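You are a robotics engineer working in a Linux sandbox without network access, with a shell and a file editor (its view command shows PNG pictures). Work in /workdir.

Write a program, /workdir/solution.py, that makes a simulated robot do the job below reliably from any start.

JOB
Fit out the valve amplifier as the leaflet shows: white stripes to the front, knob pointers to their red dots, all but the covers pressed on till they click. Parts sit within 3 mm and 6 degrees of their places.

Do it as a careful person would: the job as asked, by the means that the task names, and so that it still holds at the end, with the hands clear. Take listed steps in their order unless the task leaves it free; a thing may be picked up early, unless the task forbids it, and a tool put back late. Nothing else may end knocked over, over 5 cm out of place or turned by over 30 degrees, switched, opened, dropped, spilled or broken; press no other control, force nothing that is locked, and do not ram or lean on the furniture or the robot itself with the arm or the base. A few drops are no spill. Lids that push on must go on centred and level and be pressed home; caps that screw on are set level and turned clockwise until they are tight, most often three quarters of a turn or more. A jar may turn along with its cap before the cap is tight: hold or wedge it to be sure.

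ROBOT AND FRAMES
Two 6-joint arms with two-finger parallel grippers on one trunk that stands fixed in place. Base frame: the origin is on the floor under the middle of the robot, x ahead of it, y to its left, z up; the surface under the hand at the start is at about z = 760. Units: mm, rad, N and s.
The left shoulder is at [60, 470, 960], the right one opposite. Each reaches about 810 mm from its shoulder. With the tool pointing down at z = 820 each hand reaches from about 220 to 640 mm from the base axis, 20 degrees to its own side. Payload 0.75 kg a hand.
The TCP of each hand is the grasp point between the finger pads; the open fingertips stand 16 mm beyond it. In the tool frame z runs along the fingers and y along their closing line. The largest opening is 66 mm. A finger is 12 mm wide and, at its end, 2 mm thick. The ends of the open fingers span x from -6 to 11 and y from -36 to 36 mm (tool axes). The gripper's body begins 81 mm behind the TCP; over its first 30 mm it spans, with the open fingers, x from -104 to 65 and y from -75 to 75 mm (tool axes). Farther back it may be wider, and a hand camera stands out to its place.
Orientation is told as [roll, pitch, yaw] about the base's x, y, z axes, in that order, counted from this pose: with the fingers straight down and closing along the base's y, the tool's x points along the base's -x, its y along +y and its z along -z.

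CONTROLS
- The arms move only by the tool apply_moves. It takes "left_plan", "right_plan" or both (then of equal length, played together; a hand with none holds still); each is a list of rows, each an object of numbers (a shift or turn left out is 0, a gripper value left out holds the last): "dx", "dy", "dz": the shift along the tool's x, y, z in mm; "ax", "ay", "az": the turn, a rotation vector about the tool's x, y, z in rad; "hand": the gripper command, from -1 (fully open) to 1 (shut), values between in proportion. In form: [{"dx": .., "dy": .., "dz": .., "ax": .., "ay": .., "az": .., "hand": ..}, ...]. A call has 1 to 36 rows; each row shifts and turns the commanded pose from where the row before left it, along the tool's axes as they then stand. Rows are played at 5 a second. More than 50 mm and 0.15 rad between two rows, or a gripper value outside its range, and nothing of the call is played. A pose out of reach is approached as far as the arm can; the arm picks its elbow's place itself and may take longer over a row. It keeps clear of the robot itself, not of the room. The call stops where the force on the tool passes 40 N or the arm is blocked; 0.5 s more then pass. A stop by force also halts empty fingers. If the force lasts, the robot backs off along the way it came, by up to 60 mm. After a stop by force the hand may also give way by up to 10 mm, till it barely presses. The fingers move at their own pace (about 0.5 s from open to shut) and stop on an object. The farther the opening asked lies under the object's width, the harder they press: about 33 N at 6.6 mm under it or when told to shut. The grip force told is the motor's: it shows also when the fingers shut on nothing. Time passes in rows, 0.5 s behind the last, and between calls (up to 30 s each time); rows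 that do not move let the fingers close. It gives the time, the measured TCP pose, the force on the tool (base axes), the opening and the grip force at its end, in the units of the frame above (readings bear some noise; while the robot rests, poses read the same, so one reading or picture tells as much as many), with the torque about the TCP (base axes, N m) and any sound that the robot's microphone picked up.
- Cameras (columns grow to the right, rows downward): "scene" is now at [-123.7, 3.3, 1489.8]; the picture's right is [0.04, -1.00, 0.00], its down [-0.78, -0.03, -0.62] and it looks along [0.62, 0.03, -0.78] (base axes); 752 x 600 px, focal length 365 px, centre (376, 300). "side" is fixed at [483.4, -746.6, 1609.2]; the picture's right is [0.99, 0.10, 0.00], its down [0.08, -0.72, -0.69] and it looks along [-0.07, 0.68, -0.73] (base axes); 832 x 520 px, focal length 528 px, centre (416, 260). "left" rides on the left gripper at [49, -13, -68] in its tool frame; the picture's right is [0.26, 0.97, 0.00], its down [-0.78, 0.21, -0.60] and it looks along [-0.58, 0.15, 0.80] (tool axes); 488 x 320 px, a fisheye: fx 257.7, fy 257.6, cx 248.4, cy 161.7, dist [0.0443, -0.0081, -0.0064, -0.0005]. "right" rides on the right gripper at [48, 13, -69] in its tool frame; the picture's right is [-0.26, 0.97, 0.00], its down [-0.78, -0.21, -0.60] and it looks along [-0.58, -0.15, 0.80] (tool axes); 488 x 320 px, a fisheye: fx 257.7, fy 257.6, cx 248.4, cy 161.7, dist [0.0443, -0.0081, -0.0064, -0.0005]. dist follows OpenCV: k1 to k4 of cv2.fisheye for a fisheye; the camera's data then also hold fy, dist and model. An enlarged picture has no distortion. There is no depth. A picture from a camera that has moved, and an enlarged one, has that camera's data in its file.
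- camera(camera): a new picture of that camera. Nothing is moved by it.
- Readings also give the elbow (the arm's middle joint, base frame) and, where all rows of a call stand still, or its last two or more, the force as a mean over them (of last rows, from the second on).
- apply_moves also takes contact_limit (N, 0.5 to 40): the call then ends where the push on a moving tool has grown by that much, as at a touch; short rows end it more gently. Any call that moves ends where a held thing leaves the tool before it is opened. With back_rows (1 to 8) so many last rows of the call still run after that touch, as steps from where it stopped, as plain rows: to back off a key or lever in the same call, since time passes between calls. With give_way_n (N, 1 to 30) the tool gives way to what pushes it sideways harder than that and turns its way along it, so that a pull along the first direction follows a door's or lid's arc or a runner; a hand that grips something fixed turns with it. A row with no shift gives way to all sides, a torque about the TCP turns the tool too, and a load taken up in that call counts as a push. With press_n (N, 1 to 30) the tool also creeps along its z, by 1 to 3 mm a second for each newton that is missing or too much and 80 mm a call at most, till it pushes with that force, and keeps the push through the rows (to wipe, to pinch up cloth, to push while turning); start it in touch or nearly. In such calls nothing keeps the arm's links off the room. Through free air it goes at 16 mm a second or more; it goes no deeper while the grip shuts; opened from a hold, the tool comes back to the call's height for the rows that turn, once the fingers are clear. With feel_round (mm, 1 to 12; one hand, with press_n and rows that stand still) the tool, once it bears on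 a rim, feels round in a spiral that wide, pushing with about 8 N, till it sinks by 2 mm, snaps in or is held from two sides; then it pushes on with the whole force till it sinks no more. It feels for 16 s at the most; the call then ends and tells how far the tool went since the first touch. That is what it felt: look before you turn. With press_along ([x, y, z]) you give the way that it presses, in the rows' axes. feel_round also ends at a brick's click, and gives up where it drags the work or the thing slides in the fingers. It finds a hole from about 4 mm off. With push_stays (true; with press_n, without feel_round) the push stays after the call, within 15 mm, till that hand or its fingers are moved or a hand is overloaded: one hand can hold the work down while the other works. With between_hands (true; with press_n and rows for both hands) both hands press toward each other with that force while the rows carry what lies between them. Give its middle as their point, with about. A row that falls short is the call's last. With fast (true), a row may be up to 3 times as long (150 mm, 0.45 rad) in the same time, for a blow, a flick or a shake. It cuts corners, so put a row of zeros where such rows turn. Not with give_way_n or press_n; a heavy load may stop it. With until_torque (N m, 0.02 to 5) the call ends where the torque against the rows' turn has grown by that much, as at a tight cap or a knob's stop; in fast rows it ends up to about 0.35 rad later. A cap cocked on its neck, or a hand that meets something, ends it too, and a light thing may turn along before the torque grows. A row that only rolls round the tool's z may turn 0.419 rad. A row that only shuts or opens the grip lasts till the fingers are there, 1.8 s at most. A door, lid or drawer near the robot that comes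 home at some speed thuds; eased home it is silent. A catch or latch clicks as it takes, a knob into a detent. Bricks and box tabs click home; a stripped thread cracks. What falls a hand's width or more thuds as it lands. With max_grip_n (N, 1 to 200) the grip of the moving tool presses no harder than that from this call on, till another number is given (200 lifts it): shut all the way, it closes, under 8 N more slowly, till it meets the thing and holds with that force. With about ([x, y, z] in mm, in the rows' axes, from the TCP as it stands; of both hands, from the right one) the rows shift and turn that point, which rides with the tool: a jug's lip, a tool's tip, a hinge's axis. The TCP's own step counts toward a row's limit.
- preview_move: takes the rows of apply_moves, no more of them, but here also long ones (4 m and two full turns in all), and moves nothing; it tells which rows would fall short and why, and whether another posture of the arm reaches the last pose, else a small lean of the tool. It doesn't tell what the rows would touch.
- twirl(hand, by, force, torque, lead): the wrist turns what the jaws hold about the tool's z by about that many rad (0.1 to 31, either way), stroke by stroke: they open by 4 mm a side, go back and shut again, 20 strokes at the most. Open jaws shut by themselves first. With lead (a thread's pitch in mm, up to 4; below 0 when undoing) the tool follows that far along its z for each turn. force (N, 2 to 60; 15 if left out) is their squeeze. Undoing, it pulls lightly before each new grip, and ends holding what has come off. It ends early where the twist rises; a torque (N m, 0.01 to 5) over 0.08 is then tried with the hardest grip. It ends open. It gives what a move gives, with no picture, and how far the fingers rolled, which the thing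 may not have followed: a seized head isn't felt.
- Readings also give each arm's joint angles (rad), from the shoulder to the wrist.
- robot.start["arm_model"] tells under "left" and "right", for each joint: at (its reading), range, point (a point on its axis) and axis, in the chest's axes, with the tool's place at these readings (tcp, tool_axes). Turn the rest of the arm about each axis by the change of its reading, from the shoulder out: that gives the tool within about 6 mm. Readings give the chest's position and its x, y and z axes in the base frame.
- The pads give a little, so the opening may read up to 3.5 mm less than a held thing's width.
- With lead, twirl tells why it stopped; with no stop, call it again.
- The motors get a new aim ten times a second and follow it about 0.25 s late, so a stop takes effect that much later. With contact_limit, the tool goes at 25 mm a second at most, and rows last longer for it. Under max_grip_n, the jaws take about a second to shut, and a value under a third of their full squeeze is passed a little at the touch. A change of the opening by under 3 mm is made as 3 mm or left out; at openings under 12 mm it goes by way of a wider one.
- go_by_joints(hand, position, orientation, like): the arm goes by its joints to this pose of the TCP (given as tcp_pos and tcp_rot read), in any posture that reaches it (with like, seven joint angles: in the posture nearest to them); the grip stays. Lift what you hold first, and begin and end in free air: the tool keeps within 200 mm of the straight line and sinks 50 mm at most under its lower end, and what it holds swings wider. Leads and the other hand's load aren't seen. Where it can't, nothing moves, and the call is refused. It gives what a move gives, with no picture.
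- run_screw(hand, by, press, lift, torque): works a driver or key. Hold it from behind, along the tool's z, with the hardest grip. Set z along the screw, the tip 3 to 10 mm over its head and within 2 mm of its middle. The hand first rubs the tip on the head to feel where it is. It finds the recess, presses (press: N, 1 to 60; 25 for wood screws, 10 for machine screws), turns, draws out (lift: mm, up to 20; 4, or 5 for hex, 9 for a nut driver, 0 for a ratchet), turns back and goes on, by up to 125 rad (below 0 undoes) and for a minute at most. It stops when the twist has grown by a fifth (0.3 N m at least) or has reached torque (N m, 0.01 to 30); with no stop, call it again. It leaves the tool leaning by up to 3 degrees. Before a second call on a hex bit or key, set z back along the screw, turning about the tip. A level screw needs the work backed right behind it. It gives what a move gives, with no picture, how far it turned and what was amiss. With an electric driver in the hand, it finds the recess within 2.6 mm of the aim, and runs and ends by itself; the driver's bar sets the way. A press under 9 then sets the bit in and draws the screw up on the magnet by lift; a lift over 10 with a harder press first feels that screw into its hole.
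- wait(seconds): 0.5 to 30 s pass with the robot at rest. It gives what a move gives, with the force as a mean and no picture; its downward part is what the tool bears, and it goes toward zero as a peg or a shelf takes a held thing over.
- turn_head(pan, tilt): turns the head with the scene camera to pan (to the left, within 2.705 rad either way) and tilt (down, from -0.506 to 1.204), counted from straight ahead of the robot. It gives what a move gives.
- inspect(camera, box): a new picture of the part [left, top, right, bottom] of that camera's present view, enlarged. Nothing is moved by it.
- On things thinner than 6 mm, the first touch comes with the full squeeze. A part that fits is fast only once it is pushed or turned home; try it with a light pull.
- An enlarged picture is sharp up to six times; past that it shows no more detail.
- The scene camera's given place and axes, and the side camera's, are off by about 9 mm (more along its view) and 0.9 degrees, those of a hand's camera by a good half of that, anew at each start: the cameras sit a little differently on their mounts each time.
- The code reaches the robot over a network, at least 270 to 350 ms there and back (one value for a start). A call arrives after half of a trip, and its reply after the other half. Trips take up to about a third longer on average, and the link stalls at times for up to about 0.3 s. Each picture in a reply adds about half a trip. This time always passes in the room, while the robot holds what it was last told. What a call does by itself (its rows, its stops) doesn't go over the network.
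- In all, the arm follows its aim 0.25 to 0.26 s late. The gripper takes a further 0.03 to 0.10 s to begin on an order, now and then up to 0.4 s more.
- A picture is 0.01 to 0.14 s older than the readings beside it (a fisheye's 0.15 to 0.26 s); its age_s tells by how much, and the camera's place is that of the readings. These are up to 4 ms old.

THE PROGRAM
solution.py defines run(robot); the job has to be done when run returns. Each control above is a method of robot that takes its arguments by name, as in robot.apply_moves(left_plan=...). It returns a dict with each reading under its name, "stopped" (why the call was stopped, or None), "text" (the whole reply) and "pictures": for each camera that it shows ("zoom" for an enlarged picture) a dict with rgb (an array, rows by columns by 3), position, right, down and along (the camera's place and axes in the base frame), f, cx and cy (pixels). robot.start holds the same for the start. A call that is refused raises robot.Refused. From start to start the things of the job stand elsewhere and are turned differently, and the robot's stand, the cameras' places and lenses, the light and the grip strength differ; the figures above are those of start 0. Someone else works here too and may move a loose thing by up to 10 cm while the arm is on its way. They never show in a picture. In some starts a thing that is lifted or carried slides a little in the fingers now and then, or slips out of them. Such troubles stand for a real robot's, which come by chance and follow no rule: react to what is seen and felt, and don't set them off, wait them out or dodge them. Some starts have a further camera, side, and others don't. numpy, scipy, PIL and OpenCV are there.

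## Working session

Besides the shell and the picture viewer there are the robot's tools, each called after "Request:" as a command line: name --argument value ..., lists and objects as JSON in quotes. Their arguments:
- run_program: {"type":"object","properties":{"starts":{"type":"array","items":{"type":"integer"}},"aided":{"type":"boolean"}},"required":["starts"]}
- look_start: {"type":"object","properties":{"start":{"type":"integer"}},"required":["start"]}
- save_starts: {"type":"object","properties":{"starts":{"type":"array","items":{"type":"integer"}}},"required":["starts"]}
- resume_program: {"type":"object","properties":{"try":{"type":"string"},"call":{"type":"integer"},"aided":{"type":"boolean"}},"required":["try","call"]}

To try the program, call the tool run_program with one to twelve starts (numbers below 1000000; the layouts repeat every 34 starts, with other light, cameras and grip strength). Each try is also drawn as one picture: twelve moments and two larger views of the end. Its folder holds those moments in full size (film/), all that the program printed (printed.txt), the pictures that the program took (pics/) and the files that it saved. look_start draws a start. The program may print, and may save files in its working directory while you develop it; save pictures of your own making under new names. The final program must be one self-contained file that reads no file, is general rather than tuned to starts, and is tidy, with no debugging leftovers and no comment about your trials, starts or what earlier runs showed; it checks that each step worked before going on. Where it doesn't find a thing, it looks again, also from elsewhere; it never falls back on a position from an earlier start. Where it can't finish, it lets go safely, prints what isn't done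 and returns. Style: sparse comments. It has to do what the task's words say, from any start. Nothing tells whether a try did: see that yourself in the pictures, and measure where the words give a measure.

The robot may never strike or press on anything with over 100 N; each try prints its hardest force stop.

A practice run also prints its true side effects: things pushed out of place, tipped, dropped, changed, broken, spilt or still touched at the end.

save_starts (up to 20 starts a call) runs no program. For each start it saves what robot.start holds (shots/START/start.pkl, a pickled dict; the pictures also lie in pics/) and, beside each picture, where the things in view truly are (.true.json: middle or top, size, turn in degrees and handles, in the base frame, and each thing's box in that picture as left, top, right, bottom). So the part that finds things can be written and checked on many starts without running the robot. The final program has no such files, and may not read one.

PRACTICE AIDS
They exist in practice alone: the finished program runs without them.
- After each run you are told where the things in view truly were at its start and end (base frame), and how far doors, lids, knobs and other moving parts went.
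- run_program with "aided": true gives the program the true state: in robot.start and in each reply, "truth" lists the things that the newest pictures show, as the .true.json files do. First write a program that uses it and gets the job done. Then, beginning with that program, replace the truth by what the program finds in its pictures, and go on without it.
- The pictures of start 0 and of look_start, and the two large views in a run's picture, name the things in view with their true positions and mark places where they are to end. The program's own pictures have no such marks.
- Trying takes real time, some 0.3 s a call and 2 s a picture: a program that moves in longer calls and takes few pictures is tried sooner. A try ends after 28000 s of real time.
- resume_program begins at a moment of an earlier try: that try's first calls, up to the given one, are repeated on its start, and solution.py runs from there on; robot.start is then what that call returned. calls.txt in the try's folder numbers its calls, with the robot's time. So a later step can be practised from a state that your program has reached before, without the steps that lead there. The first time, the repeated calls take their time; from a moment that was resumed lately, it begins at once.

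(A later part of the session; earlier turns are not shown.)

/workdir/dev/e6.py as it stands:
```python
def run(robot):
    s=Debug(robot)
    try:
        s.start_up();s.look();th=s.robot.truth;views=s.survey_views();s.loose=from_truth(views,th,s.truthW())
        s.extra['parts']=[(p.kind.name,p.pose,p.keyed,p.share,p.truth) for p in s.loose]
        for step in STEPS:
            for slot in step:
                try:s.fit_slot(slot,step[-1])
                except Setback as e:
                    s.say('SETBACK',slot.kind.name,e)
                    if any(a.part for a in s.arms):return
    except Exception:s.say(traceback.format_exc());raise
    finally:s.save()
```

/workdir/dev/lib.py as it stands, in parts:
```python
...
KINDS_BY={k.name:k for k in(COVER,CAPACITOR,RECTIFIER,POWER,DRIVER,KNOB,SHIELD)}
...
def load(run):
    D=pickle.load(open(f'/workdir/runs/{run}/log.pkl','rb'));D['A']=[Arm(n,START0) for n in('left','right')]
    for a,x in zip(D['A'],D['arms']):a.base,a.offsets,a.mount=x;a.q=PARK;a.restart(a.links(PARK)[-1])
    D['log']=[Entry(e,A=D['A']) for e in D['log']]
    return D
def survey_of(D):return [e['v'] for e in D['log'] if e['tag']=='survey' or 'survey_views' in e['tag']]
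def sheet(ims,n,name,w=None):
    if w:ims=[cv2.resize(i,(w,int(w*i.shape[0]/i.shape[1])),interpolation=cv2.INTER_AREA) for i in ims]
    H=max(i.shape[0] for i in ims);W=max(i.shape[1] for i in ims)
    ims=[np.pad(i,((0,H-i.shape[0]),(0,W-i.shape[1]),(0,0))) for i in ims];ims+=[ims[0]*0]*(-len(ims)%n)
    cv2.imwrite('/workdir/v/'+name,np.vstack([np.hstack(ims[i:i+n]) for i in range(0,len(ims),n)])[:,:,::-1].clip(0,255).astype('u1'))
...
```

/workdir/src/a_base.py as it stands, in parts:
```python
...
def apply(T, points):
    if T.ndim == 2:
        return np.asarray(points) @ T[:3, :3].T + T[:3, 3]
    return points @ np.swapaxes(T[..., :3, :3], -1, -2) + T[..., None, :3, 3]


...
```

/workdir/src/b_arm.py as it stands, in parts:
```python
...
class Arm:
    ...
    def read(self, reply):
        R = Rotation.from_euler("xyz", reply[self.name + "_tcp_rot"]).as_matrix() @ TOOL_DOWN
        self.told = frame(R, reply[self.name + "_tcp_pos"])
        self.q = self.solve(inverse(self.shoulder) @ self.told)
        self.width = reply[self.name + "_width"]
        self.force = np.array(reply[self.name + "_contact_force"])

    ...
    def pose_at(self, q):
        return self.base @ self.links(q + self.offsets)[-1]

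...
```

```bash
cd /workdir && cat > /tmp/a.py <<'E'
exec(open('/workdir/dev/lib.py').read())
D=load('015_start9');V=survey_of(D)
print([(v.camera,tuple(v.size)) for v in V])
sheet([v.rgb for v in V[:3]],3,'a.png',640)
sheet([v.rgb for v in V[3:]],4,'b.png')
for p in D['parts']:print(p[0],apply(p[1],KINDS_BY[p[0]].length/2*Z),p[1][:3,2],p[2],round(p[3],2))
E
python3 /tmp/a.py; cat dev/mk11.py dev/e11.py dev/e10.py
```

```text
[('scene', (np.int64(752), np.int64(600))), ('scene', (np.int64(752), np.int64(600))), ('scene', (np.int64(752), np.int64(600))), ('left', (np.int64(488), np.int64(320))), ('left', (np.int64(488), np.int64(320))), ('left', (np.int64(488), np.int64(320))), ('left', (np.int64(488), np.int64(320))), ('left', (np.int64(488), np.int64(320))), ('right', (np.int64(488), np.int64(320))), ('right', (np.int64(488), np.int64(320))), ('right', (np.int64(488), np.int64(320))), ('right', (np.int64(488), np.int64(320))), ('right', (np.int64(488), np.int64(320)))]
amplifier knob [ -97.24 -209.89   17.33] [0. 0. 1.] True 0.61
amplifier knob [ -99.07 -279.83   16.98] [0. 0. 1.] True 0.58
amplifier knob [-100.29 -349.82   16.84] [-0.  0.  1.] True 0.54
transformer cover [  87.01 -229.83   32.12] [-0.   -0.01  1.  ] True 0.55
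transformer cover [  71.71 -319.44   32.13] [-0. -0.  1.] True 0.54
driver valve [-79.56 195.22  40.54] [-0.01  0.    1.  ] True 0.4
driver valve [ 10.32 343.    39.71] [0. 0. 1.] True 0.39
capacitor [-64.35 252.56  42.12] [-0.  0.  1.] True 0.58
power valve [-84.46 339.75  51.37] [ 0.   -0.01  1.  ] True 0.4
power valve [ 13.13 270.49  51.8 ] [-0.01 -0.    1.  ] True 0.4
power valve [ 15.55 198.37  51.95] [-0.    0.01  1.  ] True 0.42
power valve [113.96 290.83  53.47] [-0.01 -0.    1.  ] False 0.42
rectifier valve [110.47 201.73  58.17] [0. 0. 1.] True 0.47
capacitor [ 63.65 272.34  23.86] [-0.39 -0.92  0.  ] False 0.48
valve shield [ -27.42 -269.33   27.29] [-0.75  0.66 -0.  ] True 0.43
valve shield [  -8.56 -385.03   26.53] [1.   0.08 0.01] True 0.37
import pickle,glob,base64,sys
S=[pickle.load(open(f,'rb'))['state'] for f in sorted(glob.glob('/workdir/runs/015_*/log.pkl'))]
print('import base64;STATES=pickle.loads(base64.b64decode(%r))'%base64.b64encode(pickle.dumps(S)))
print('''
class R(Debug):
    def __init__(s,robot):
        s.f=open('notes.txt','w');s.t0=0;s.servo=[];s.robot=Spy(robot,s);s.clicked=False
        st=min(STATES,key=lambda x:norm(x['arms'][0]['told'][:3,3]-robot.start['left_tcp_pos']))
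        s.arms=[Arm.__new__(Arm) for _ in range(2)]
        for a,d in zip(s.arms,st['arms']):a.__dict__.update(d);a.part=None
        s.a=s.arms[0];s.T0=s.a.pose;s.P=shift(*st['part'][1][:3,3]);s.me=np.array(st['truth']['centre']);s.ref=s.now()
        s.k=norm(np.array([t['centre'] for t in s.ref])-s.me).argmin();s.say(st['part'][0],'tool',s.T0[:3,:3].ravel())
    def now(s):return [t for t in s.robot.inspect(camera='scene',box=[120,170,400,400])['truth'] if t['name'] in('power valve','driver valve','rectifier valve','capacitor')]
    def rep(s,tag):
        n=s.now();N=np.array([t['centre'] for t in n]);ix=[norm(N-t['centre']).argmin() for t in s.ref];d=N[ix]-[t['centre'] for t in s.ref];o=d[[i for i,t in enumerate(s.ref) if i!=s.k and t['tilt']<20]];m=n[ix[s.k]]
        s.say(tag,'part',d[s.k],'tilt',m['tilt'],'yaw',m['yaw']-s.ref[s.k]['yaw'],'tray up',o[:,2].max(),'xy',norm(o[:,:2]).max(),'F',s.a.force);return o[:,2].max()
    def go(s,keys,n=4):
        keys=np.array(keys,float);x=np.concatenate([np.linspace(a,b,n+1)[1:] for a,b in zip(keys,keys[1:])])
        s.follow(s.a,s.a.joints_for(np.array([s.P@nudge(k*[1,1,1,1.745,1.745,1.745])@inverse(s.P)@s.T0 for k in x])),free=False)
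    def test(s,z0=0):
        s.go([[0,0,z0,0,0,0],[0,0,16,0,0,0]]);up=s.rep('TEST')
        if up<1.5:return True
        s.go([[0,0,16,0,0,0],[0,0,6,0,0,0]])
''')
def run(robot):
    s=R(robot);a=s.a
    if abs(s.me[0]-368)<3:
        d=np.array([16,8,0.]);u=unit(d);s.grip(a,62);s.glide(a,moved(a.pose,60*Z))
        T=min((frame(np.c_[np.cross(k*u,-Z),k*u,-Z],s.P[:3,3]*[1,1,0]+d/2+u+27*Z)@shift(-PAD_X) for k in(1,-1)),key=lambda T:abs(a.joints_for(T)[5]-a.q[5]))
        s.follow(a,joint_line(a,a.q,a.joints_for(moved(T,95*Z))));s.glide(a,T);s.rep('down');s.say((a.pose-T)[:3,3]);s.robot.camera(camera='left')
        s.grip(a,0);s.rep(f'shut {a.width}')
        for i in range(2):s.take(s.robot.wait(seconds=3));s.rep(f'shut {a.width}')
        for ax in(2,0,1):
            s.follow(a,a.joints_for(np.array([T@turn(ax,x) for x in .1*np.sin(np.arange(1,25)*PI/4)])),free=False);s.rep(f'wiggle {a.width}')
        s.robot.camera(camera='left');return
    u=unit(np.array([-.35,1,0]));w=np.cross(Z,u);tip=s.P[:3,3]+8*Z;h=inverse(a.pose)@s.P
    for th in(0,5,10,15,20,25,30,35):
        T=shift(*tip)@nudge(np.r_[0,0,0,w*th*1.745])@shift(*-tip)@s.T0;q=a.joints_for(T)
        load=a.load_from(q,h[:3,3],15*Z);a.heading=np.clip(-load/.3,-1,1)*.5
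        s.play(a,a.rows(np.linspace(a.aim,q-a.lag(q,load),5)[1:]));s.rep(f'th {th}');s.say(nudge_of(inverse(T)@a.pose),a.width)
class Done(Exception):pass
class Stopper(Debug):
    def grip(s,arm,o):
        super().grip(arm,o)
        if o==0:raise Done
def run(robot):
    s=Stopper(robot)
    try:
        s.start_up();s.look();th=s.robot.truth;views=s.survey_views();s.loose=from_truth(views,th,s.truthW())
        s.extra['parts']=[(p.kind.name,p.pose,p.keyed,p.share,p.truth) for p in s.loose]
        up=[p for p in s.loose if p.kind in(POWER,DRIVER,RECTIFIER,CAPACITOR) and p.truth['tilt']<30];m=np.median([p.truth['yaw'] for p in up])
        part=[p for p in up if abs(p.truth['yaw']-m)>5][0];arm=s.arms[0]
        o=pick_options(arm,part,s.obstacles(part));g=o.poses[o.costs.argmin()];s.say(part.kind.name,g[2,2:])
        for i in range(2):s.pick(arm,part,g)
    except Done:
        s.extra['state']=dict(arms=[{k:v for k,v in a.__dict__.items() if k not in('lens','part')} for a in s.arms],part=(part.kind.name,part.pose),truth=part.truth)
    except Exception:s.say(traceback.format_exc());raise
    finally:s.save()
```

View /workdir/v/a.png

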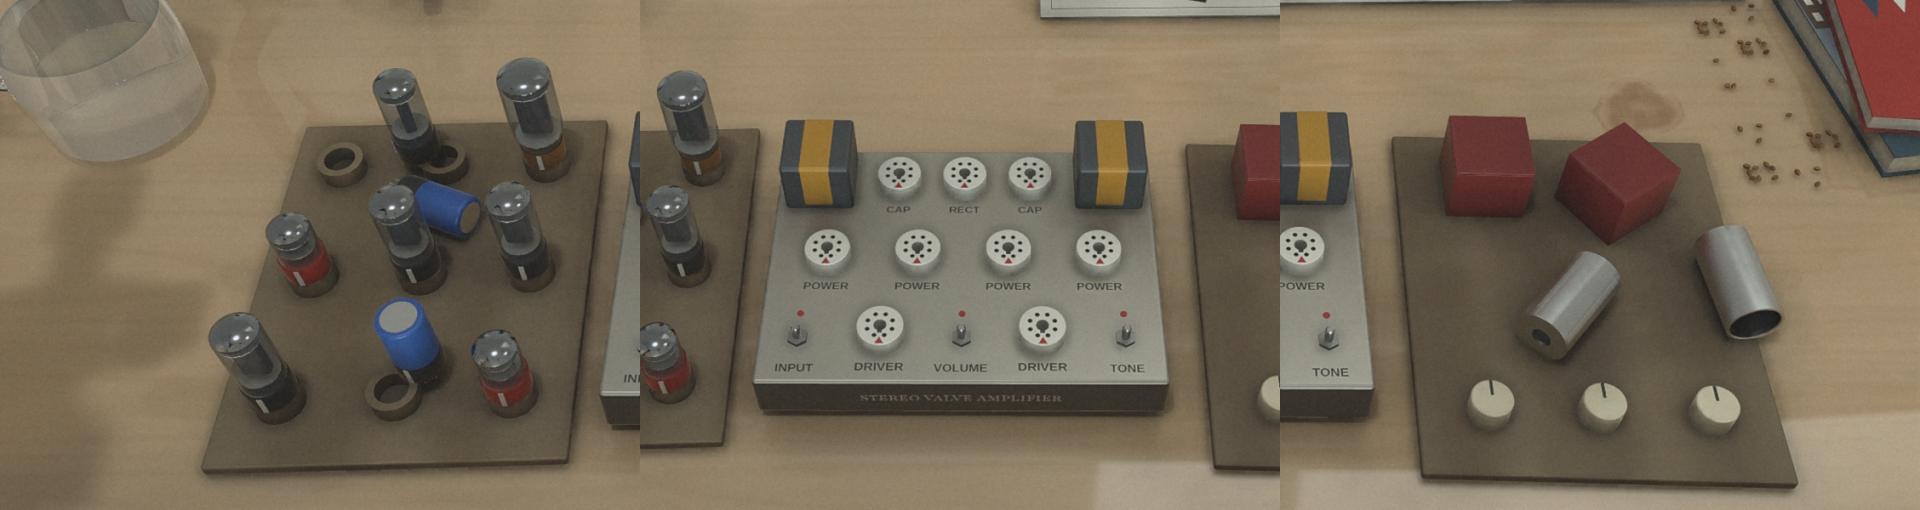

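View /workdir/v/b.png

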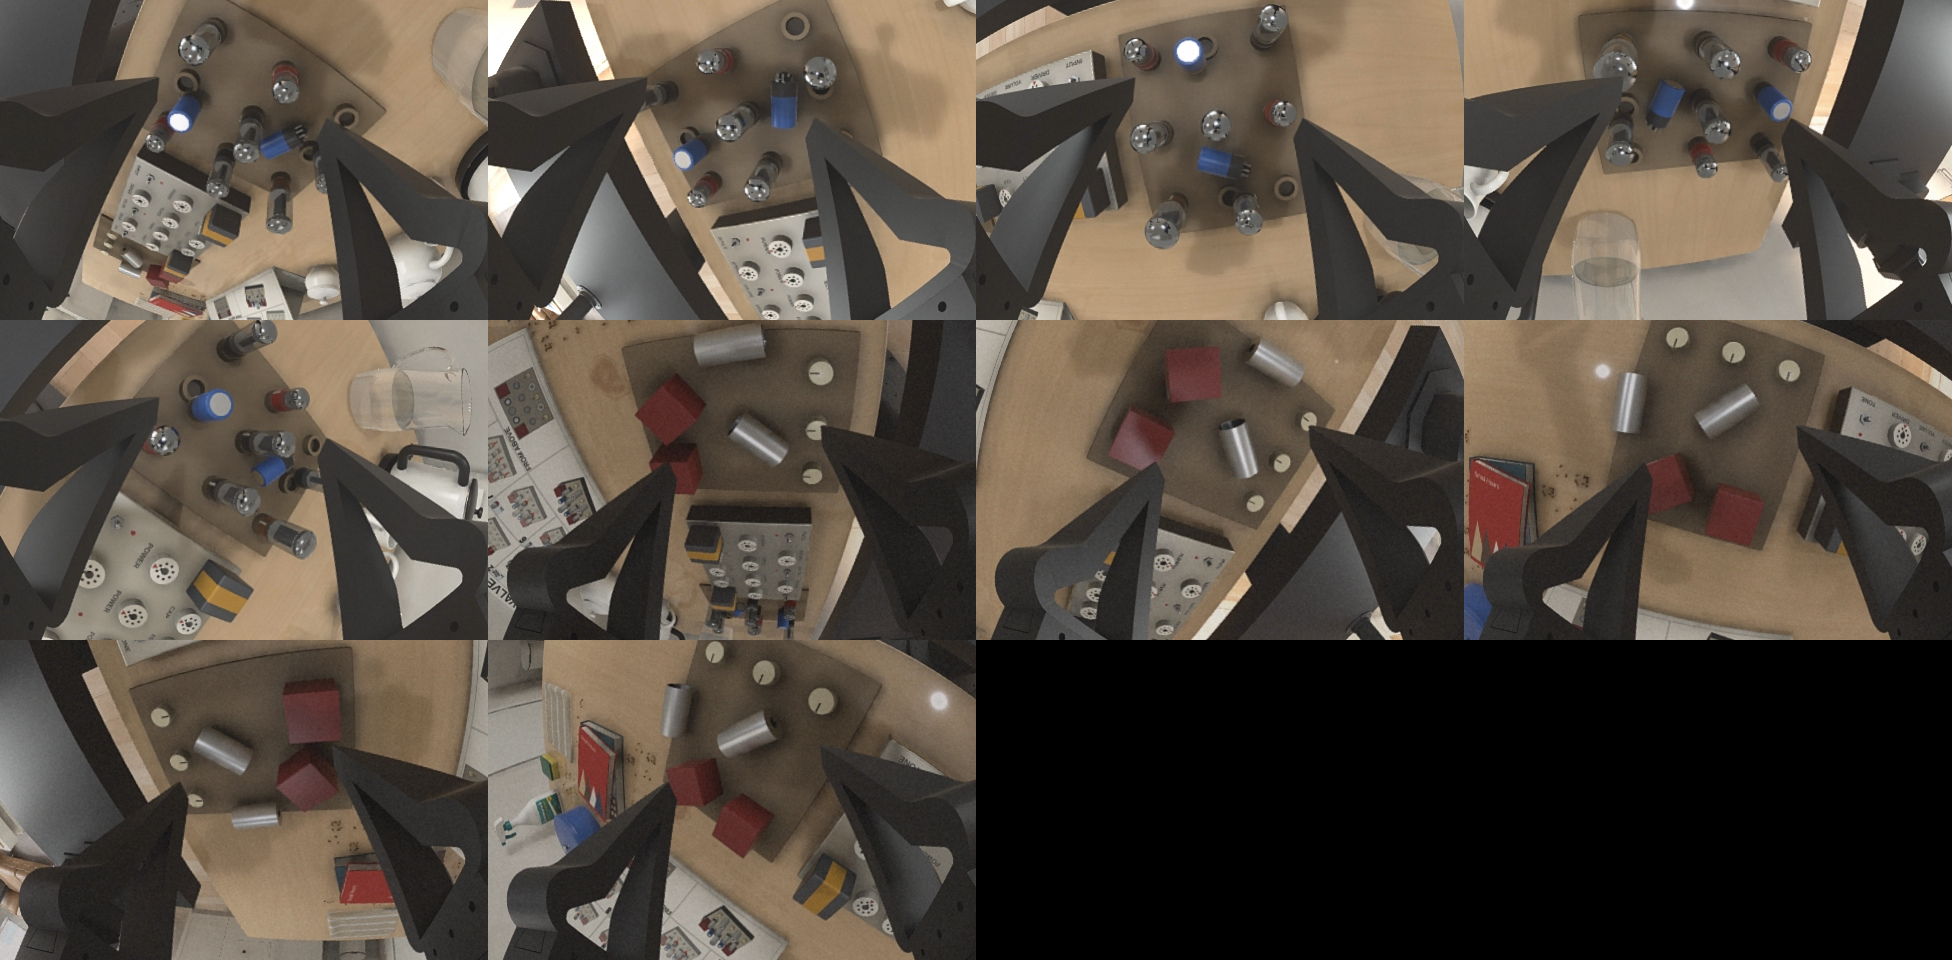

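```bash
cd /workdir && cat src/*.py dev/debug.py dev/e6.py > solution.py && python3 -c "import solution"
```

```text
(no output)
```

Request:
run_program --starts '[0,1,2,5,6,8,12,13]' --aided true

```text
start 0: the program ran to its end; ended at 944 s after 619 calls; force stops 0; side effects: amp driver1 is still touched; picture: runs/021_start0/film.png
truly, at the start (base frame, mm): transformer cover middle [468.0, -145.0, 792.0], turned -88.0 degrees; transformer cover middle [473.0, -255.0, 792.0], turned -88.0 degrees; power valve middle [276.0, 414.0, 811.0], turned -82.0 degrees; power valve middle [379.0, 355.0, 811.0], turned -82.0 degrees; power valve middle [389.0, 284.0, 811.0], turned -82.0 degrees; power valve middle [473.0, 368.0, 811.0], turned -82.0 degrees; driver valve middle [295.0, 271.0, 799.0], turned -82.0 degrees; driver valve middle [370.0, 427.0, 799.0], turned -82.0 degrees; rectifier valve middle [483.0, 297.0, 817.0], turned -82.0 degrees; capacitor middle [251.0, 337.0, 783.0], turned -51.0 degrees; capacitor middle [320.0, 346.0, 783.0], turned 100.0 degrees; valve shield middle [362.0, -170.0, 786.0], turned -157.0 degrees; valve shield middle [373.0, -318.0, 786.0], turned 60.0 degrees; amplifier knob middle [296.0, -140.0, 776.0], turned -107.0 degrees; amplifier knob middle [286.0, -208.0, 776.0], turned -88.0 degrees; amplifier knob middle [289.0, -278.0, 776.0], turned -88.0 degrees
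truly, at the end (base frame, mm): transformer cover middle [447.0, 179.0, 828.0], turned 90.0 degrees; transformer cover middle [447.0, -28.0, 828.0], turned -180.0 degrees; power valve middle [275.0, 414.0, 811.0], turned -82.0 degrees; power valve middle [380.0, 106.0, 847.0], turned -89.0 degrees; power valve middle [380.0, 168.0, 849.0], turned -89.0 degrees; power valve middle [380.0, 44.0, 847.0], turned -90.0 degrees; driver valve middle [295.0, 271.0, 799.0], turned -82.0 degrees; driver valve middle [312.0, 24.0, 857.0], turned -81.0 degrees; rectifier valve middle [483.0, 297.0, 817.0], turned -82.0 degrees; capacitor middle [252.0, 338.0, 783.0], turned 30.0 degrees; capacitor middle [317.0, 346.0, 783.0], turned -174.0 degrees; valve shield middle [362.0, -170.0, 787.0], turned -50.0 degrees; valve shield middle [379.0, -275.0, 787.0], turned 82.0 degrees; amplifier knob middle [296.0, -140.0, 776.0], turned -107.0 degrees; amplifier knob middle [286.0, -208.0, 776.0], turned -88.0 degrees; amplifier knob middle [289.0, -278.0, 776.0], turned -88.0 degrees

start 1: the program ran to its end; ended at 886 s after 585 calls; force stops 0; side effects: amp power0 is still touched; picture: runs/021_start1/film.png
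truly, at the start (base frame, mm): transformer cover middle [470.0, -155.0, 792.0], turned -90.0 degrees; transformer cover middle [464.0, -254.0, 792.0], turned -1.0 degrees; power valve middle [307.0, 454.0, 811.0], turned -94.0 degrees; power valve middle [424.0, 363.0, 782.0], turned -17.0 degrees; power valve middle [393.0, 304.0, 811.0], turned -94.0 degrees; power valve middle [492.0, 370.0, 811.0], turned -94.0 degrees; driver valve middle [298.0, 310.0, 799.0], turned -94.0 degrees; driver valve middle [402.0, 448.0, 799.0], turned -94.0 degrees; rectifier valve middle [488.0, 298.0, 817.0], turned -94.0 degrees; capacitor middle [303.0, 420.0, 783.0], turned -72.0 degrees; capacitor middle [458.0, 435.0, 783.0], turned 66.0 degrees; valve shield middle [231.0, -132.0, 785.0], turned -174.0 degrees; valve shield middle [357.0, -303.0, 786.0], turned 11.0 degrees; amplifier knob middle [285.0, -140.0, 776.0], turned -90.0 degrees; amplifier knob middle [285.0, -210.0, 776.0], turned -90.0 degrees; amplifier knob middle [285.0, -280.0, 776.0], turned -90.0 degrees
truly, at the end (base frame, mm): transformer cover middle [447.0, 179.0, 828.0], turned -90.0 degrees; transformer cover middle [447.0, -28.0, 828.0], turned -90.0 degrees; power valve middle [378.0, -16.0, 870.0], turned 39.0 degrees; power valve middle [424.0, 363.0, 783.0], turned -17.0 degrees; power valve middle [393.0, 304.0, 811.0], turned -94.0 degrees; power valve middle [492.0, 369.0, 811.0], turned -94.0 degrees; driver valve middle [298.0, 310.0, 799.0], turned -94.0 degrees; driver valve middle [402.0, 447.0, 799.0], turned -94.0 degrees; rectifier valve middle [447.0, 75.0, 853.0], turned -89.0 degrees; capacitor middle [303.0, 420.0, 783.0], turned 54.0 degrees; capacitor middle [447.0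, 28.0, 837.0], turned -90.0 degrees; valve shield middle [230.0, -123.0, 785.0], turned 115.0 degrees; valve shield middle [362.0, -303.0, 786.0], turned -4.0 degrees; amplifier knob middle [285.0, -140.0, 776.0], turned -90.0 degrees; amplifier knob middle [285.0, -210.0, 776.0], turned -90.0 degrees; amplifier knob middle [285.0, -280.0, 776.0], turned -90.0 degrees

start 2: the program ran to its end; ended at 970 s after 545 calls; force stops 0; side effects: none; picture: runs/021_start2/film.png
truly, at the start (base frame, mm): transformer cover middle [584.0, -256.0, 792.0], turned -93.0 degrees; transformer cover middle [578.0, -366.0, 792.0], turned -93.0 degrees; power valve middle [393.0, 343.0, 811.0], turned -94.0 degrees; power valve middle [484.0, 265.0, 811.0], turned -94.0 degrees; power valve middle [479.0, 194.0, 811.0], turned -94.0 degrees; power valve middle [578.0, 259.0, 811.0], turned -94.0 degrees; driver valve middle [384.0, 200.0, 799.0], turned -94.0 degrees; driver valve middle [488.0, 337.0, 799.0], turned -94.0 degrees; rectifier valve middle [574.0, 188.0, 817.0], turned -94.0 degrees; capacitor middle [543.0, 334.0, 783.0], turned 137.0 degrees; capacitor middle [444.0, 335.0, 783.0], turned -9.0 degrees; valve shield middle [452.0, -218.0, 786.0], turned -68.0 degrees; valve shield middle [480.0, -297.0, 786.0], turned 11.0 degrees; amplifier knob middle [400.0, -230.0, 776.0], turned -93.0 degrees; amplifier knob middle [378.0, -303.0, 776.0], turned 92.0 degrees; amplifier knob middle [392.0, -370.0, 776.0], turned -93.0 degrees
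truly, at the end (base frame, mm): transformer cover middle [547.0, 78.0, 828.0], turned 0.0 degrees; transformer cover middle [548.0, -128.0, 828.0], turned 0.0 degrees; power valve middle [480.0, -118.0, 847.0], turned -92.0 degrees; power valve middle [480.0, 6.0, 847.0], turned -90.0 degrees; power valve middle [480.0, -56.0, 847.0], turned -90.0 degrees; power valve middle [480.0, 68.0, 847.0], turned -89.0 degrees; driver valve middle [416.0, -78.0, 835.0], turned -90.0 degrees; driver valve middle [416.0, 28.0, 835.0], turned -89.0 degrees; rectifier valve middle [547.0, -25.0, 853.0], turned -90.0 degrees; capacitor middle [543.0, 334.0, 783.0], turned 137.0 degrees; capacitor middle [547.0, -72.0, 837.0], turned -90.0 degrees; valve shield middle [416.0, 28.0, 838.0], turned -135.0 degrees; valve shield middle [416.0, -78.0, 838.0], turned -116.0 degrees; amplifier knob middle [414.0, 83.0, 816.0], turned -90.0 degrees; amplifier knob middle [414.0, -25.0, 816.0], turned -89.0 degrees; amplifier knob middle [414.0, -133.0, 816.0], turned -89.0 degrees

start 5: the program ran to its end; ended at 1152 s after 764 calls; force stops 0; side effects: amp can0 is still touched; picture: runs/021_start5/film.png
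truly, at the start (base frame, mm): transformer cover middle [573.0, -313.0, 792.0], turned -92.0 degrees; transformer cover middle [569.0, -423.0, 792.0], turned -92.0 degrees; power valve middle [381.0, 286.0, 811.0], turned -90.0 degrees; power valve middle [477.0, 214.0, 811.0], turned -90.0 degrees; power valve middle [477.0, 142.0, 811.0], turned -90.0 degrees; power valve middle [552.0, 246.0, 783.0], turned 101.0 degrees; driver valve middle [367.0, 171.0, 783.0], turned 123.0 degrees; driver valve middle [476.0, 286.0, 799.0], turned -90.0 degrees; rectifier valve middle [572.0, 143.0, 817.0], turned -90.0 degrees; capacitor middle [382.0, 214.0, 801.0], turned -90.0 degrees; capacitor middle [571.0, 287.0, 801.0], turned -90.0 degrees; valve shield middle [426.0, -448.0, 786.0], turned 67.0 degrees; valve shield middle [498.0, -402.0, 786.0], turned 13.0 degrees; amplifier knob middle [380.0, -278.0, 776.0], turned -68.0 degrees; amplifier knob middle [386.0, -362.0, 776.0], turned -92.0 degrees; amplifier knob middle [366.0, -415.0, 776.0], turned -31.0 degrees
truly, at the end (base frame, mm): transformer cover middle [547.0, 28.0, 828.0], turned 0.0 degrees; transformer cover middle [548.0, -178.0, 828.0], turned -180.0 degrees; power valve middle [480.0, -44.0, 847.0], turned -90.0 degrees; power valve middle [480.0, 18.0, 847.0], turned -91.0 degrees; power valve middle [478.0, 142.0, 811.0], turned -90.0 degrees; power valve middle [553.0, 246.0, 783.0], turned 101.0 degrees; driver valve middle [367.0, 170.0, 783.0], turned 124.0 degrees; driver valve middle [416.0, -22.0, 835.0], turned -90.0 degrees; rectifier valve middle [547.0, -75.0, 853.0], turned -89.0 degrees; capacitor middle [547.0, -28.0, 837.0], turned -90.0 degrees; capacitor middle [572.0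, 286.0, 801.0], turned -90.0 degrees; valve shield middle [416.0, -22.0, 907.0], turned -135.0 degrees; valve shield middle [498.0, -399.0, 787.0], turned 95.0 degrees; amplifier knob middle [414.0, -75.0, 816.0], turned -89.0 degrees; amplifier knob middle [414.0, -183.0, 816.0], turned -89.0 degrees; amplifier knob middle [414.0, 33.0, 816.0], turned -90.0 degrees

start 6: the program ran to its end; ended at 990 s after 575 calls; force stops 0; side effects: none; picture: runs/021_start6/film.png
truly, at the start (base frame, mm): transformer cover middle [470.0, -205.0, 792.0], turned -90.0 degrees; transformer cover middle [456.0, -303.0, 792.0], turned 85.0 degrees; power valve middle [293.0, 366.0, 811.0], turned -87.0 degrees; power valve middle [348.0, 320.0, 783.0], turned 147.0 degrees; power valve middle [395.0, 226.0, 811.0], turned -87.0 degrees; power valve middle [486.0, 303.0, 811.0], turned -87.0 degrees; driver valve middle [300.0, 222.0, 799.0], turned -87.0 degrees; driver valve middle [387.0, 370.0, 799.0], turned -87.0 degrees; rectifier valve middle [490.0, 231.0, 817.0], turned -87.0 degrees; capacitor middle [342.0, 363.0, 783.0], turned -42.0 degrees; capacitor middle [453.0, 365.0, 783.0], turned 4.0 degrees; valve shield middle [374.0, -238.0, 786.0], turned 32.0 degrees; valve shield middle [380.0, -330.0, 802.0], turned -90.0 degrees; amplifier knob middle [285.0, -190.0, 776.0], turned -90.0 degrees; amplifier knob middle [289.0, -242.0, 776.0], turned -99.0 degrees; amplifier knob middle [285.0, -330.0, 776.0], turned -90.0 degrees
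truly, at the end (base frame, mm): transformer cover middle [447.0, 128.0, 828.0], turned 1.0 degrees; transformer cover middle [447.0, -79.0, 828.0], turned 0.0 degrees; power valve middle [380.0, 56.0, 847.0], turned -81.0 degrees; power valve middle [380.0, 118.0, 847.0], turned -89.0 degrees; power valve middle [380.0, -6.0, 847.0], turned -90.0 degrees; power valve middle [380.0, -68.0, 847.0], turned -90.0 degrees; driver valve middle [316.0, 78.0, 837.0], turned -90.0 degrees; driver valve middle [316.0, -28.0, 837.0], turned -90.0 degrees; rectifier valve middle [447.0, 25.0, 855.0], turned -90.0 degrees; capacitor middle [343.0, 364.0, 783.0], turned -41.0 degrees; capacitor middle [447.0, -22.0, 837.0], turned -90.0 degrees; valve shield middle [316.0, -28.0, 838.0], turned -116.0 degrees; valve shield middle [316.0, 78.0, 838.0], turned 75.0 degrees; amplifier knob middle [314.0, 133.0, 816.0], turned -89.0 degrees; amplifier knob middle [314.0, 25.0, 816.0], turned -92.0 degrees; amplifier knob middle [314.0, -83.0, 817.0], turned -90.0 degrees

start 8: the program ran to its end; ended at 971 s after 549 calls; force stops 0; side effects: none; picture: runs/021_start8/film.png
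truly, at the start (base frame, mm): transformer cover middle [516.0, -194.0, 792.0], turned -88.0 degrees; transformer cover middle [519.0, -303.0, 792.0], turned -88.0 degrees; power valve middle [330.0, 384.0, 811.0], turned -88.0 degrees; power valve middle [428.0, 316.0, 811.0], turned -88.0 degrees; power valve middle [430.0, 244.0, 811.0], turned -88.0 degrees; power valve middle [522.0, 319.0, 811.0], turned -88.0 degrees; driver valve middle [335.0, 240.0, 799.0], turned -88.0 degrees; driver valve middle [425.0, 388.0, 799.0], turned -88.0 degrees; rectifier valve middle [525.0, 247.0, 817.0], turned -88.0 degrees; capacitor middle [380.0, 317.0, 783.0], turned 52.0 degrees; capacitor middle [546.0, 375.0, 783.0], turned 113.0 degrees; valve shield middle [394.0, -231.0, 786.0], turned -34.0 degrees; valve shield middle [412.0, -298.0, 786.0], turned -10.0 degrees; amplifier knob middle [315.0, -182.0, 776.0], turned -92.0 degrees; amplifier knob middle [332.0, -254.0, 776.0], turned -88.0 degrees; amplifier knob middle [334.0, -324.0, 776.0], turned -88.0 degrees
truly, at the end (base frame, mm): transformer cover middle [497.0, 128.0, 828.0], turned 0.0 degrees; transformer cover middle [497.0, -78.0, 828.0], turned 179.0 degrees; power valve middle [430.0, -68.0, 847.0], turned -89.0 degrees; power valve middle [430.0, 118.0, 847.0], turned -89.0 degrees; power valve middle [430.0, 56.0, 847.0], turned -89.0 degrees; power valve middle [430.0, -6.0, 847.0], turned -90.0 degrees; driver valve middle [366.0, 78.0, 837.0], turned -90.0 degrees; driver valve middle [366.0, -28.0, 835.0], turned -92.0 degrees; rectifier valve middle [497.0, 25.0, 853.0], turned -90.0 degrees; capacitor middle [380.0, 317.0, 783.0], turned 52.0 degrees; capacitor middle [497.0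, 72.0, 837.0], turned -90.0 degrees; valve shield middle [366.0, -28.0, 839.0], turned -93.0 degrees; valve shield middle [366.0, 78.0, 838.0], turned -80.0 degrees; amplifier knob middle [364.0, -83.0, 816.0], turned -90.0 degrees; amplifier knob middle [364.0, 25.0, 816.0], turned -89.0 degrees; amplifier knob middle [364.0, 133.0, 816.0], turned -92.0 degrees

start 12: the program ran to its end; ended at 495 s after 270 calls; force stops 0; side effects: amp driver0 is still touched; picture: runs/021_start12/film.png
truly, at the start (base frame, mm): transformer cover middle [472.0, -167.0, 792.0], turned -88.0 degrees; transformer cover middle [477.0, -277.0, 792.0], turned -88.0 degrees; power valve middle [285.0, 427.0, 811.0], turned -90.0 degrees; power valve middle [380.0, 355.0, 811.0], turned -90.0 degrees; power valve middle [360.0, 308.0, 782.0], turned 127.0 degrees; power valve middle [475.0, 355.0, 811.0], turned -90.0 degrees; driver valve middle [316.0, 338.0, 783.0], turned 169.0 degrees; driver valve middle [380.0, 427.0, 799.0], turned -90.0 degrees; rectifier valve middle [475.0, 283.0, 817.0], turned -90.0 degrees; capacitor middle [349.0, 359.0, 783.0], turned 0.0 degrees; capacitor middle [455.0, 458.0, 783.0], turned 130.0 degrees; valve shield middle [350.0, -191.0, 786.0], turned 20.0 degrees; valve shield middle [363.0, -263.0, 786.0], turned -13.0 degrees; amplifier knob middle [305.0, -140.0, 776.0], turned -84.0 degrees; amplifier knob middle [290.0, -229.0, 776.0], turned -88.0 degrees; amplifier knob middle [292.0, -299.0, 776.0], turned -88.0 degrees
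truly, at the end (base frame, mm): transformer cover middle [448.0, 179.0, 828.0], turned -180.0 degrees; transformer cover middle [447.0, -29.0, 828.0], turned -180.0 degrees; power valve middle [380.0, 44.0, 849.0], turned -91.0 degrees; power valve middle [380.0, -18.0, 849.0], turned -90.0 degrees; power valve middle [360.0, 308.0, 783.0], turned 127.0 degrees; power valve middle [380.0, 106.0, 847.0], turned -90.0 degrees; driver valve middle [318.0, 336.0, 806.0], turned 157.0 degrees; driver valve middle [316.0, 22.0, 835.0], turned -90.0 degrees; rectifier valve middle [447.0, 75.0, 853.0], turned -90.0 degrees; capacitor middle [349.0, 359.0, 783.0], turned 0.0 degrees; capacitor middle [455.0, 458.0, 783.0], turned 126.0 degrees; valve shield middle [349.0, -188.0, 787.0], turned 111.0 degrees; valve shield middle [362.0, -266.0, 787.0], turned -105.0 degrees; amplifier knob middle [305.0, -140.0, 776.0], turned -84.0 degrees; amplifier knob middle [290.0, -229.0, 776.0], turned -88.0 degrees; amplifier knob middle [292.0, -299.0, 776.0], turned -88.0 degrees

start 13: the program ran to its end; ended at 851 s after 491 calls; force stops 0; side effects: none; picture: runs/021_start13/film.png
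truly, at the start (base frame, mm): transformer cover middle [573.0, -237.0, 792.0], turned -91.0 degrees; transformer cover middle [572.0, -347.0, 792.0], turned -91.0 degrees; power valve middle [382.0, 315.0, 811.0], turned -85.0 degrees; power valve middle [483.0, 252.0, 811.0], turned -85.0 degrees; power valve middle [489.0, 180.0, 811.0], turned -85.0 degrees; power valve middle [577.0, 260.0, 811.0], turned -85.0 degrees; driver valve middle [394.0, 172.0, 799.0], turned -85.0 degrees; driver valve middle [476.0, 323.0, 799.0], turned -85.0 degrees; rectifier valve middle [584.0, 188.0, 817.0], turned -85.0 degrees; capacitor middle [391.0, 277.0, 783.0], turned 68.0 degrees; capacitor middle [527.0, 344.0, 783.0], turned 15.0 degrees; valve shield middle [456.0, -301.0, 786.0], turned -29.0 degrees; valve shield middle [482.0, -361.0, 802.0], turned -91.0 degrees; amplifier knob middle [388.0, -220.0, 776.0], turned -91.0 degrees; amplifier knob middle [388.0, -290.0, 776.0], turned -91.0 degrees; amplifier knob middle [387.0, -360.0, 776.0], turned -91.0 degrees
truly, at the end (base frame, mm): transformer cover middle [547.0, -128.0, 828.0], turned 0.0 degrees; transformer cover middle [547.0, 79.0, 828.0], turned -90.0 degrees; power valve middle [480.0, -118.0, 847.0], turned -90.0 degrees; power valve middle [480.0, 6.0, 847.0], turned -90.0 degrees; power valve middle [480.0, 68.0, 847.0], turned -90.0 degrees; power valve middle [480.0, -56.0, 847.0], turned -91.0 degrees; driver valve middle [416.0, 28.0, 835.0], turned -90.0 degrees; driver valve middle [416.0, -78.0, 835.0], turned -89.0 degrees; rectifier valve middle [547.0, -25.0, 853.0], turned -90.0 degrees; capacitor middle [547.0, -72.0, 837.0], turned -90.0 degrees; capacitor middle [527.0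, 344.0, 783.0], turned 16.0 degrees; valve shield middle [416.0, -78.0, 838.0], turned -94.0 degrees; valve shield middle [416.0, 28.0, 839.0], turned -145.0 degrees; amplifier knob middle [414.0, -133.0, 816.0], turned -88.0 degrees; amplifier knob middle [414.0, 83.0, 816.0], turned -89.0 degrees; amplifier knob middle [414.0, -25.0, 816.0], turned -85.0 degrees
```

```bash
cd /workdir && for s in 0 1 2 5 6 8 12 13; do echo "== $s"; grep -E "SETBACK|PLACED.*False|moved" runs/021_start$s/notes.txt | grep -v cover | cut -c1-100; done
```

```text
== 0
[266|11] SETBACK capacitor the grasp failed
[278|11] SETBACK capacitor the grasp failed
[291|12] SETBACK rectifier valve the grasp failed
[308|13] SETBACK power valve the grasp failed
[478|19] PLACED power valve False
[944|26] SETBACK driver valve it would not go in
== 1
[365|12] SETBACK capacitor the grasp failed
[886|20] SETBACK power valve it would not go in
== 2
[382|12] SETBACK capacitor no such part is within reach
== 5
[226|11] SETBACK capacitor the grasp failed
[355|14] SETBACK power valve the grasp failed
[366|16] SETBACK power valve the grasp failed
[472|20] SETBACK driver valve the grasp failed
[709|25] moved [-15.3 6.6 -0.2]
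[1152|31] SETBACK valve shield it would not go in
== 6
[358|11] SETBACK capacitor no such part is within reach
[403|12] PLACED rectifier valve False
[721|21] PLACED driver valve False
[761|22] PLACED driver valve False
[767|23] moved [ 5.3 -1.3 4. ]
[887|26] PLACED amplifier knob False
== 8
[265|10] SETBACK capacitor the grasp failed
[664|22] PLACED driver valve False
== 12
[242|11] SETBACK capacitor no such part is within reach
[242|11] SETBACK capacitor no such part is within reach
[332|14] PLACED power valve False
[375|15] PLACED power valve False
[435|17] SETBACK power valve the grasp failed
[494|18] SETBACK driver valve the part is not where the hand took it
== 13
[332|11] SETBACK capacitor the grasp failed
[800|23] PLACED valve shield False
```

```bash
cd /workdir && for s in 0 1 5 8 12 13; do echo "== $s"; grep -B7 -E "SETBACK.*grasp failed" runs/021_start$s/notes.txt | grep -E "PLAN|pick|width|TEXT" | cut -c1-150; done
```

```text
== 0
[248|10] PLAN capacitor [-130.1 260.9 24.1] lying False left 7.89 h20/t90 h53/t15
[262|11] TEXT left hand out of reach, approached as far as the arm can: row 4 (row 4: the arm would meet the robot's body; short by 4.0 mm and 0.0 rad
[262|11] pick pick [-0.2 -1. -8.9 0.1 -0.5 -0. ]
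[262|11] width 43.0
[266|11] PLAN capacitor [-133.8 259.6 23.7] lying False left 9.46 h20/t90 h52/t45
[274|11] pick pick [-1.3 -1.1 -7.5 -0.8 -0.6 0.4]
[274|11] width 43.0
[278|11] PLAN rectifier valve [ 97.6 220.4 57.3] up True left 0.0 h63/t0
[288|12] pick pick [ 0.4 -1.3 -6.8 0. -0.2 0. ]
[288|12] width 48.9
[291|13] PLAN power valve [-106.2 338.2 52.4] up True left 0.32 h53/t15
[305|13] pick pick [ 2.4 1.1 -4.3 0.6 -0.5 -0.6]
[305|13] width 43.0
== 1
[341|12] PLAN capacitor [-81.8 346.2 21.9] lying False left 14.84 h55/t60 h21/t135 h42/t0
[362|12] TEXT stopped in row 5 (left hand): the force on the tool changed by as much as was asked; the commanded pose now lies on the row's line, as f
[362|12] pick pick [-2.3 -2. -7.1 0. 1. 0.1]
[362|12] width 42.4
== 5
[205|10] PLAN capacitor [ 92.7 362.4 41.3] up True left 17.83 h53/t15 h20/t150 h54/t60
[223|11] pick pick [-0.5 -1.6 8.3 1. -0.2 -0.1]
[223|11] width 42.9
[328|13] TEXT heard: snap
[333|14] PLAN power valve [ 73.9 321.7 22.4] lying False left 6.33 h40/t105 h66/t0
[352|14] pick pick [ 1.5 1.6 -7.6 -0.8 0.4 -0. ]
[352|14] width 41.2
[355|16] PLAN power valve [ 74.7 321.1 23.5] lying False left 5.73 h40/t105 h66/t0
[363|16] pick pick [ 2.2 -0.2 -7.5 0.2 0.3 -0.4]
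[363|16] width 41.2
[453|19] TEXT heard: snap
[458|20] PLAN driver valve [-112.4 245.9 22.5] lying True left 5.83 h19/t90 h44/t0
[469|20] pick pick [-2.1 -1.6 -7.2 0.9 -0.9 0.1]
[469|20] width 41.2
== 8
[245|10] PLAN capacitor [116.5 350.3 22.2] lying True left 8.47 h20/t90 h53/t15
[261|10] pick pick [-1.5 0.1 -8.9 -0.6 -0.4 -0.4]
[261|10] width 44.0
== 12
[413|16] TEXT heard: snap
[418|17] PLAN power valve [-21.5 232.6 22.2] lying True left 16.23 h18/t120 h68/t45
[432|17] pick pick [ 0.6 0.5 -5.3 1. -0.3 0.6]
[432|17] width 42.3
== 13
[307|10] TEXT heard: snap
[312|11] PLAN capacitor [ 47.5 369.8 22.4] lying False left 17.09 h53/t90 h20/t150 h53/t30
[328|11] pick pick [ 0.7 1.8 -8.8 -1.2 -0.7 -0.3]
[328|11] width 41.6
```

```bash
cd /workdir && cat > /tmp/a.py <<'E'
exec(open('/workdir/dev/lib.py').read())
for r,t0,t1 in(('021_start0',245,310),('021_start5',205,228),('021_start5',333,368),('021_start8',245,266),('021_start13',312,333)):
    D=load(r);print(r)
    for s in D['servo']:
        if t0<s['t']<t1 and s['arm']=='left':print(round(s['t']),s['n'],D['A'][0].pose_at(s['q'])[:3,3].round(0),s['werr'].round(1),s['F'])
E
python3 /tmp/a.py; grep -h "out of reach" runs/021_start0/notes.txt | head -2;  grep -h "TEXT stopped" runs/021_start1/notes.txt | head -1
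```

```text
021_start0
258 11 [-144.  261.   69.] [0.9 0.9 0.1] [ 0.6 -1.1  2.6]
261 3 [-146.  261.   57.] [-0.6 -0.   0.1] [ 1.7 -0.2  4. ]
262 5 [-143.  262.   43.] [-2.4 -2.1  8.3] [-0.2 -2.2  3.9]
266 7 [-155.  253.   94.] [-2.  -1.8  7.7] [ 1.   0.6 -5.8]
269 7 [-140.  266.   78.] [-1.4 -0.4  7.9] [-0.9 -1.1  2.9]
272 4 [-140.  264.   65.] [-1.6 -1.5  6.9] [ 0.  -1.4  3.9]
274 6 [-139.  264.   42.] [-0.1 -1.8  7.5] [ 1.9 -0.6  3.6]
278 7 [-141.  262.   93.] [-1.6 -2.1  6.4] [-0.2 -0.9 -4.6]
282 10 [ 98. 216. 142.] [-1.2 -1.4  9.2] [ 1.2 -0.7  2.7]
285 4 [ 99. 221. 132.] [-1.7 -1.1  7.7] [ 1.6 -1.5  2.4]
288 10 [ 99. 222.  88.] [-1.3 -0.1  6.8] [ 1.7 -0.9  2.3]
291 7 [100. 221. 140.] [ 0.4 -0.9  7.1] [-1.  -0.3 -4.3]
299 22 [-106.  342.  129.] [-2.  -1.5  7.3] [ 0.2 -0.4  3.1]
302 4 [-105.  341.  118.] [-1.7 -1.4  5. ] [0.7 0.2 3.2]
305 9 [-104.  342.   75.] [-1.5 -0.7  4.7] [1.5 0.1 3.1]
308 7 [-105.  341.  125.] [-0.7 -0.7  4.6] [ 0.5 -0.5 -4.6]
021_start5
218 27 [ 90. 361.  96.] [ 1.5  2.4 -8.4] [ 1.3 -1.3  2.3]
220 2 [ 91. 359.  93.] [1.7 1.7 1.1] [ 6.4 -3.3 -0.2]
223 5 [ 89. 360.  62.] [ 0.1  2.3 -8.1] [ 1.7 -0.7  2.5]
226 7 [ 89. 360. 100.] [-0.   0.4 -7.3] [-1.6  0.3 -4.1]
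021_start5
333 7 [ 63.  12. 171.] [0.4 0.4 1.5] [-1.1  1.  -3.6]
347 47 [ 67. 321.  63.] [ 0.6  0.7 -3.1] [ 2.2 -1.3  1.7]
349 2 [ 69. 318.  55.] [ 1.3 -1.6 -1.8] [-2.   1.7  1.7]
352 6 [ 68. 318.  36.] [ 0.2 -1.6  7.7] [-6.8  1.5 19.9]
355 7 [ 68. 317.  81.] [ 0.4 -1.2  0.1] [-0.1 -0.5 -4.4]
359 6 [ 68. 320.  64.] [ 0.2  0.5 -3.7] [ 1.2 -1.6  2.9]
361 2 [ 67. 320.  55.] [-0.3  1.3 -3.2] [ 2.1 -0.4  1.8]
363 6 [ 68. 319.  37.] [0.4 0.3 7.8] [-8.9  2.9 15.7]
366 7 [ 67. 318.  80.] [-1.4 -1.5 -1.6] [-0.9 -0.8 -3.9]
021_start8
257 23 [108. 338.  66.] [ 0.1 -0.5  0.8] [2.5 0.1 2.7]
259 3 [107. 337.  55.] [-0.4 -1.4 -1.4] [ 1.4 -0.2  2.7]
261 6 [107. 337.  39.] [-0.7 -1.2  8.9] [-4.3 -1.  21. ]
265 7 [108. 337.  84.] [0.6 0.  0.1] [-1.  -0.6 -4. ]
021_start13
324 18 [ 66. 350.  66.] [-0.8 -0.2 -0.8] [ 2.8 -1.6  2.9]
327 3 [ 64. 349.  54.] [ 0.3 -0.  -1.2] [ 1.8 -1.   2.3]
328 5 [ 62. 349.  42.] [3.5 1.9 8. ] [ 6.2 -0.2 16.4]
332 7 [ 71. 352.  82.] [-1.4 -0.1 -3.2] [-10.6   3.   -0.9]
[262|11] TEXT left hand out of reach, approached as far as the arm can: row 4 (row 4: the arm would meet the robot's body; short by 4.0 mm and 0.0 rad)
[362|12] TEXT stopped in row 5 (left hand): the force on the tool changed by as much as was asked; the commanded pose now lies on the row's line, as far along as the tool got
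```

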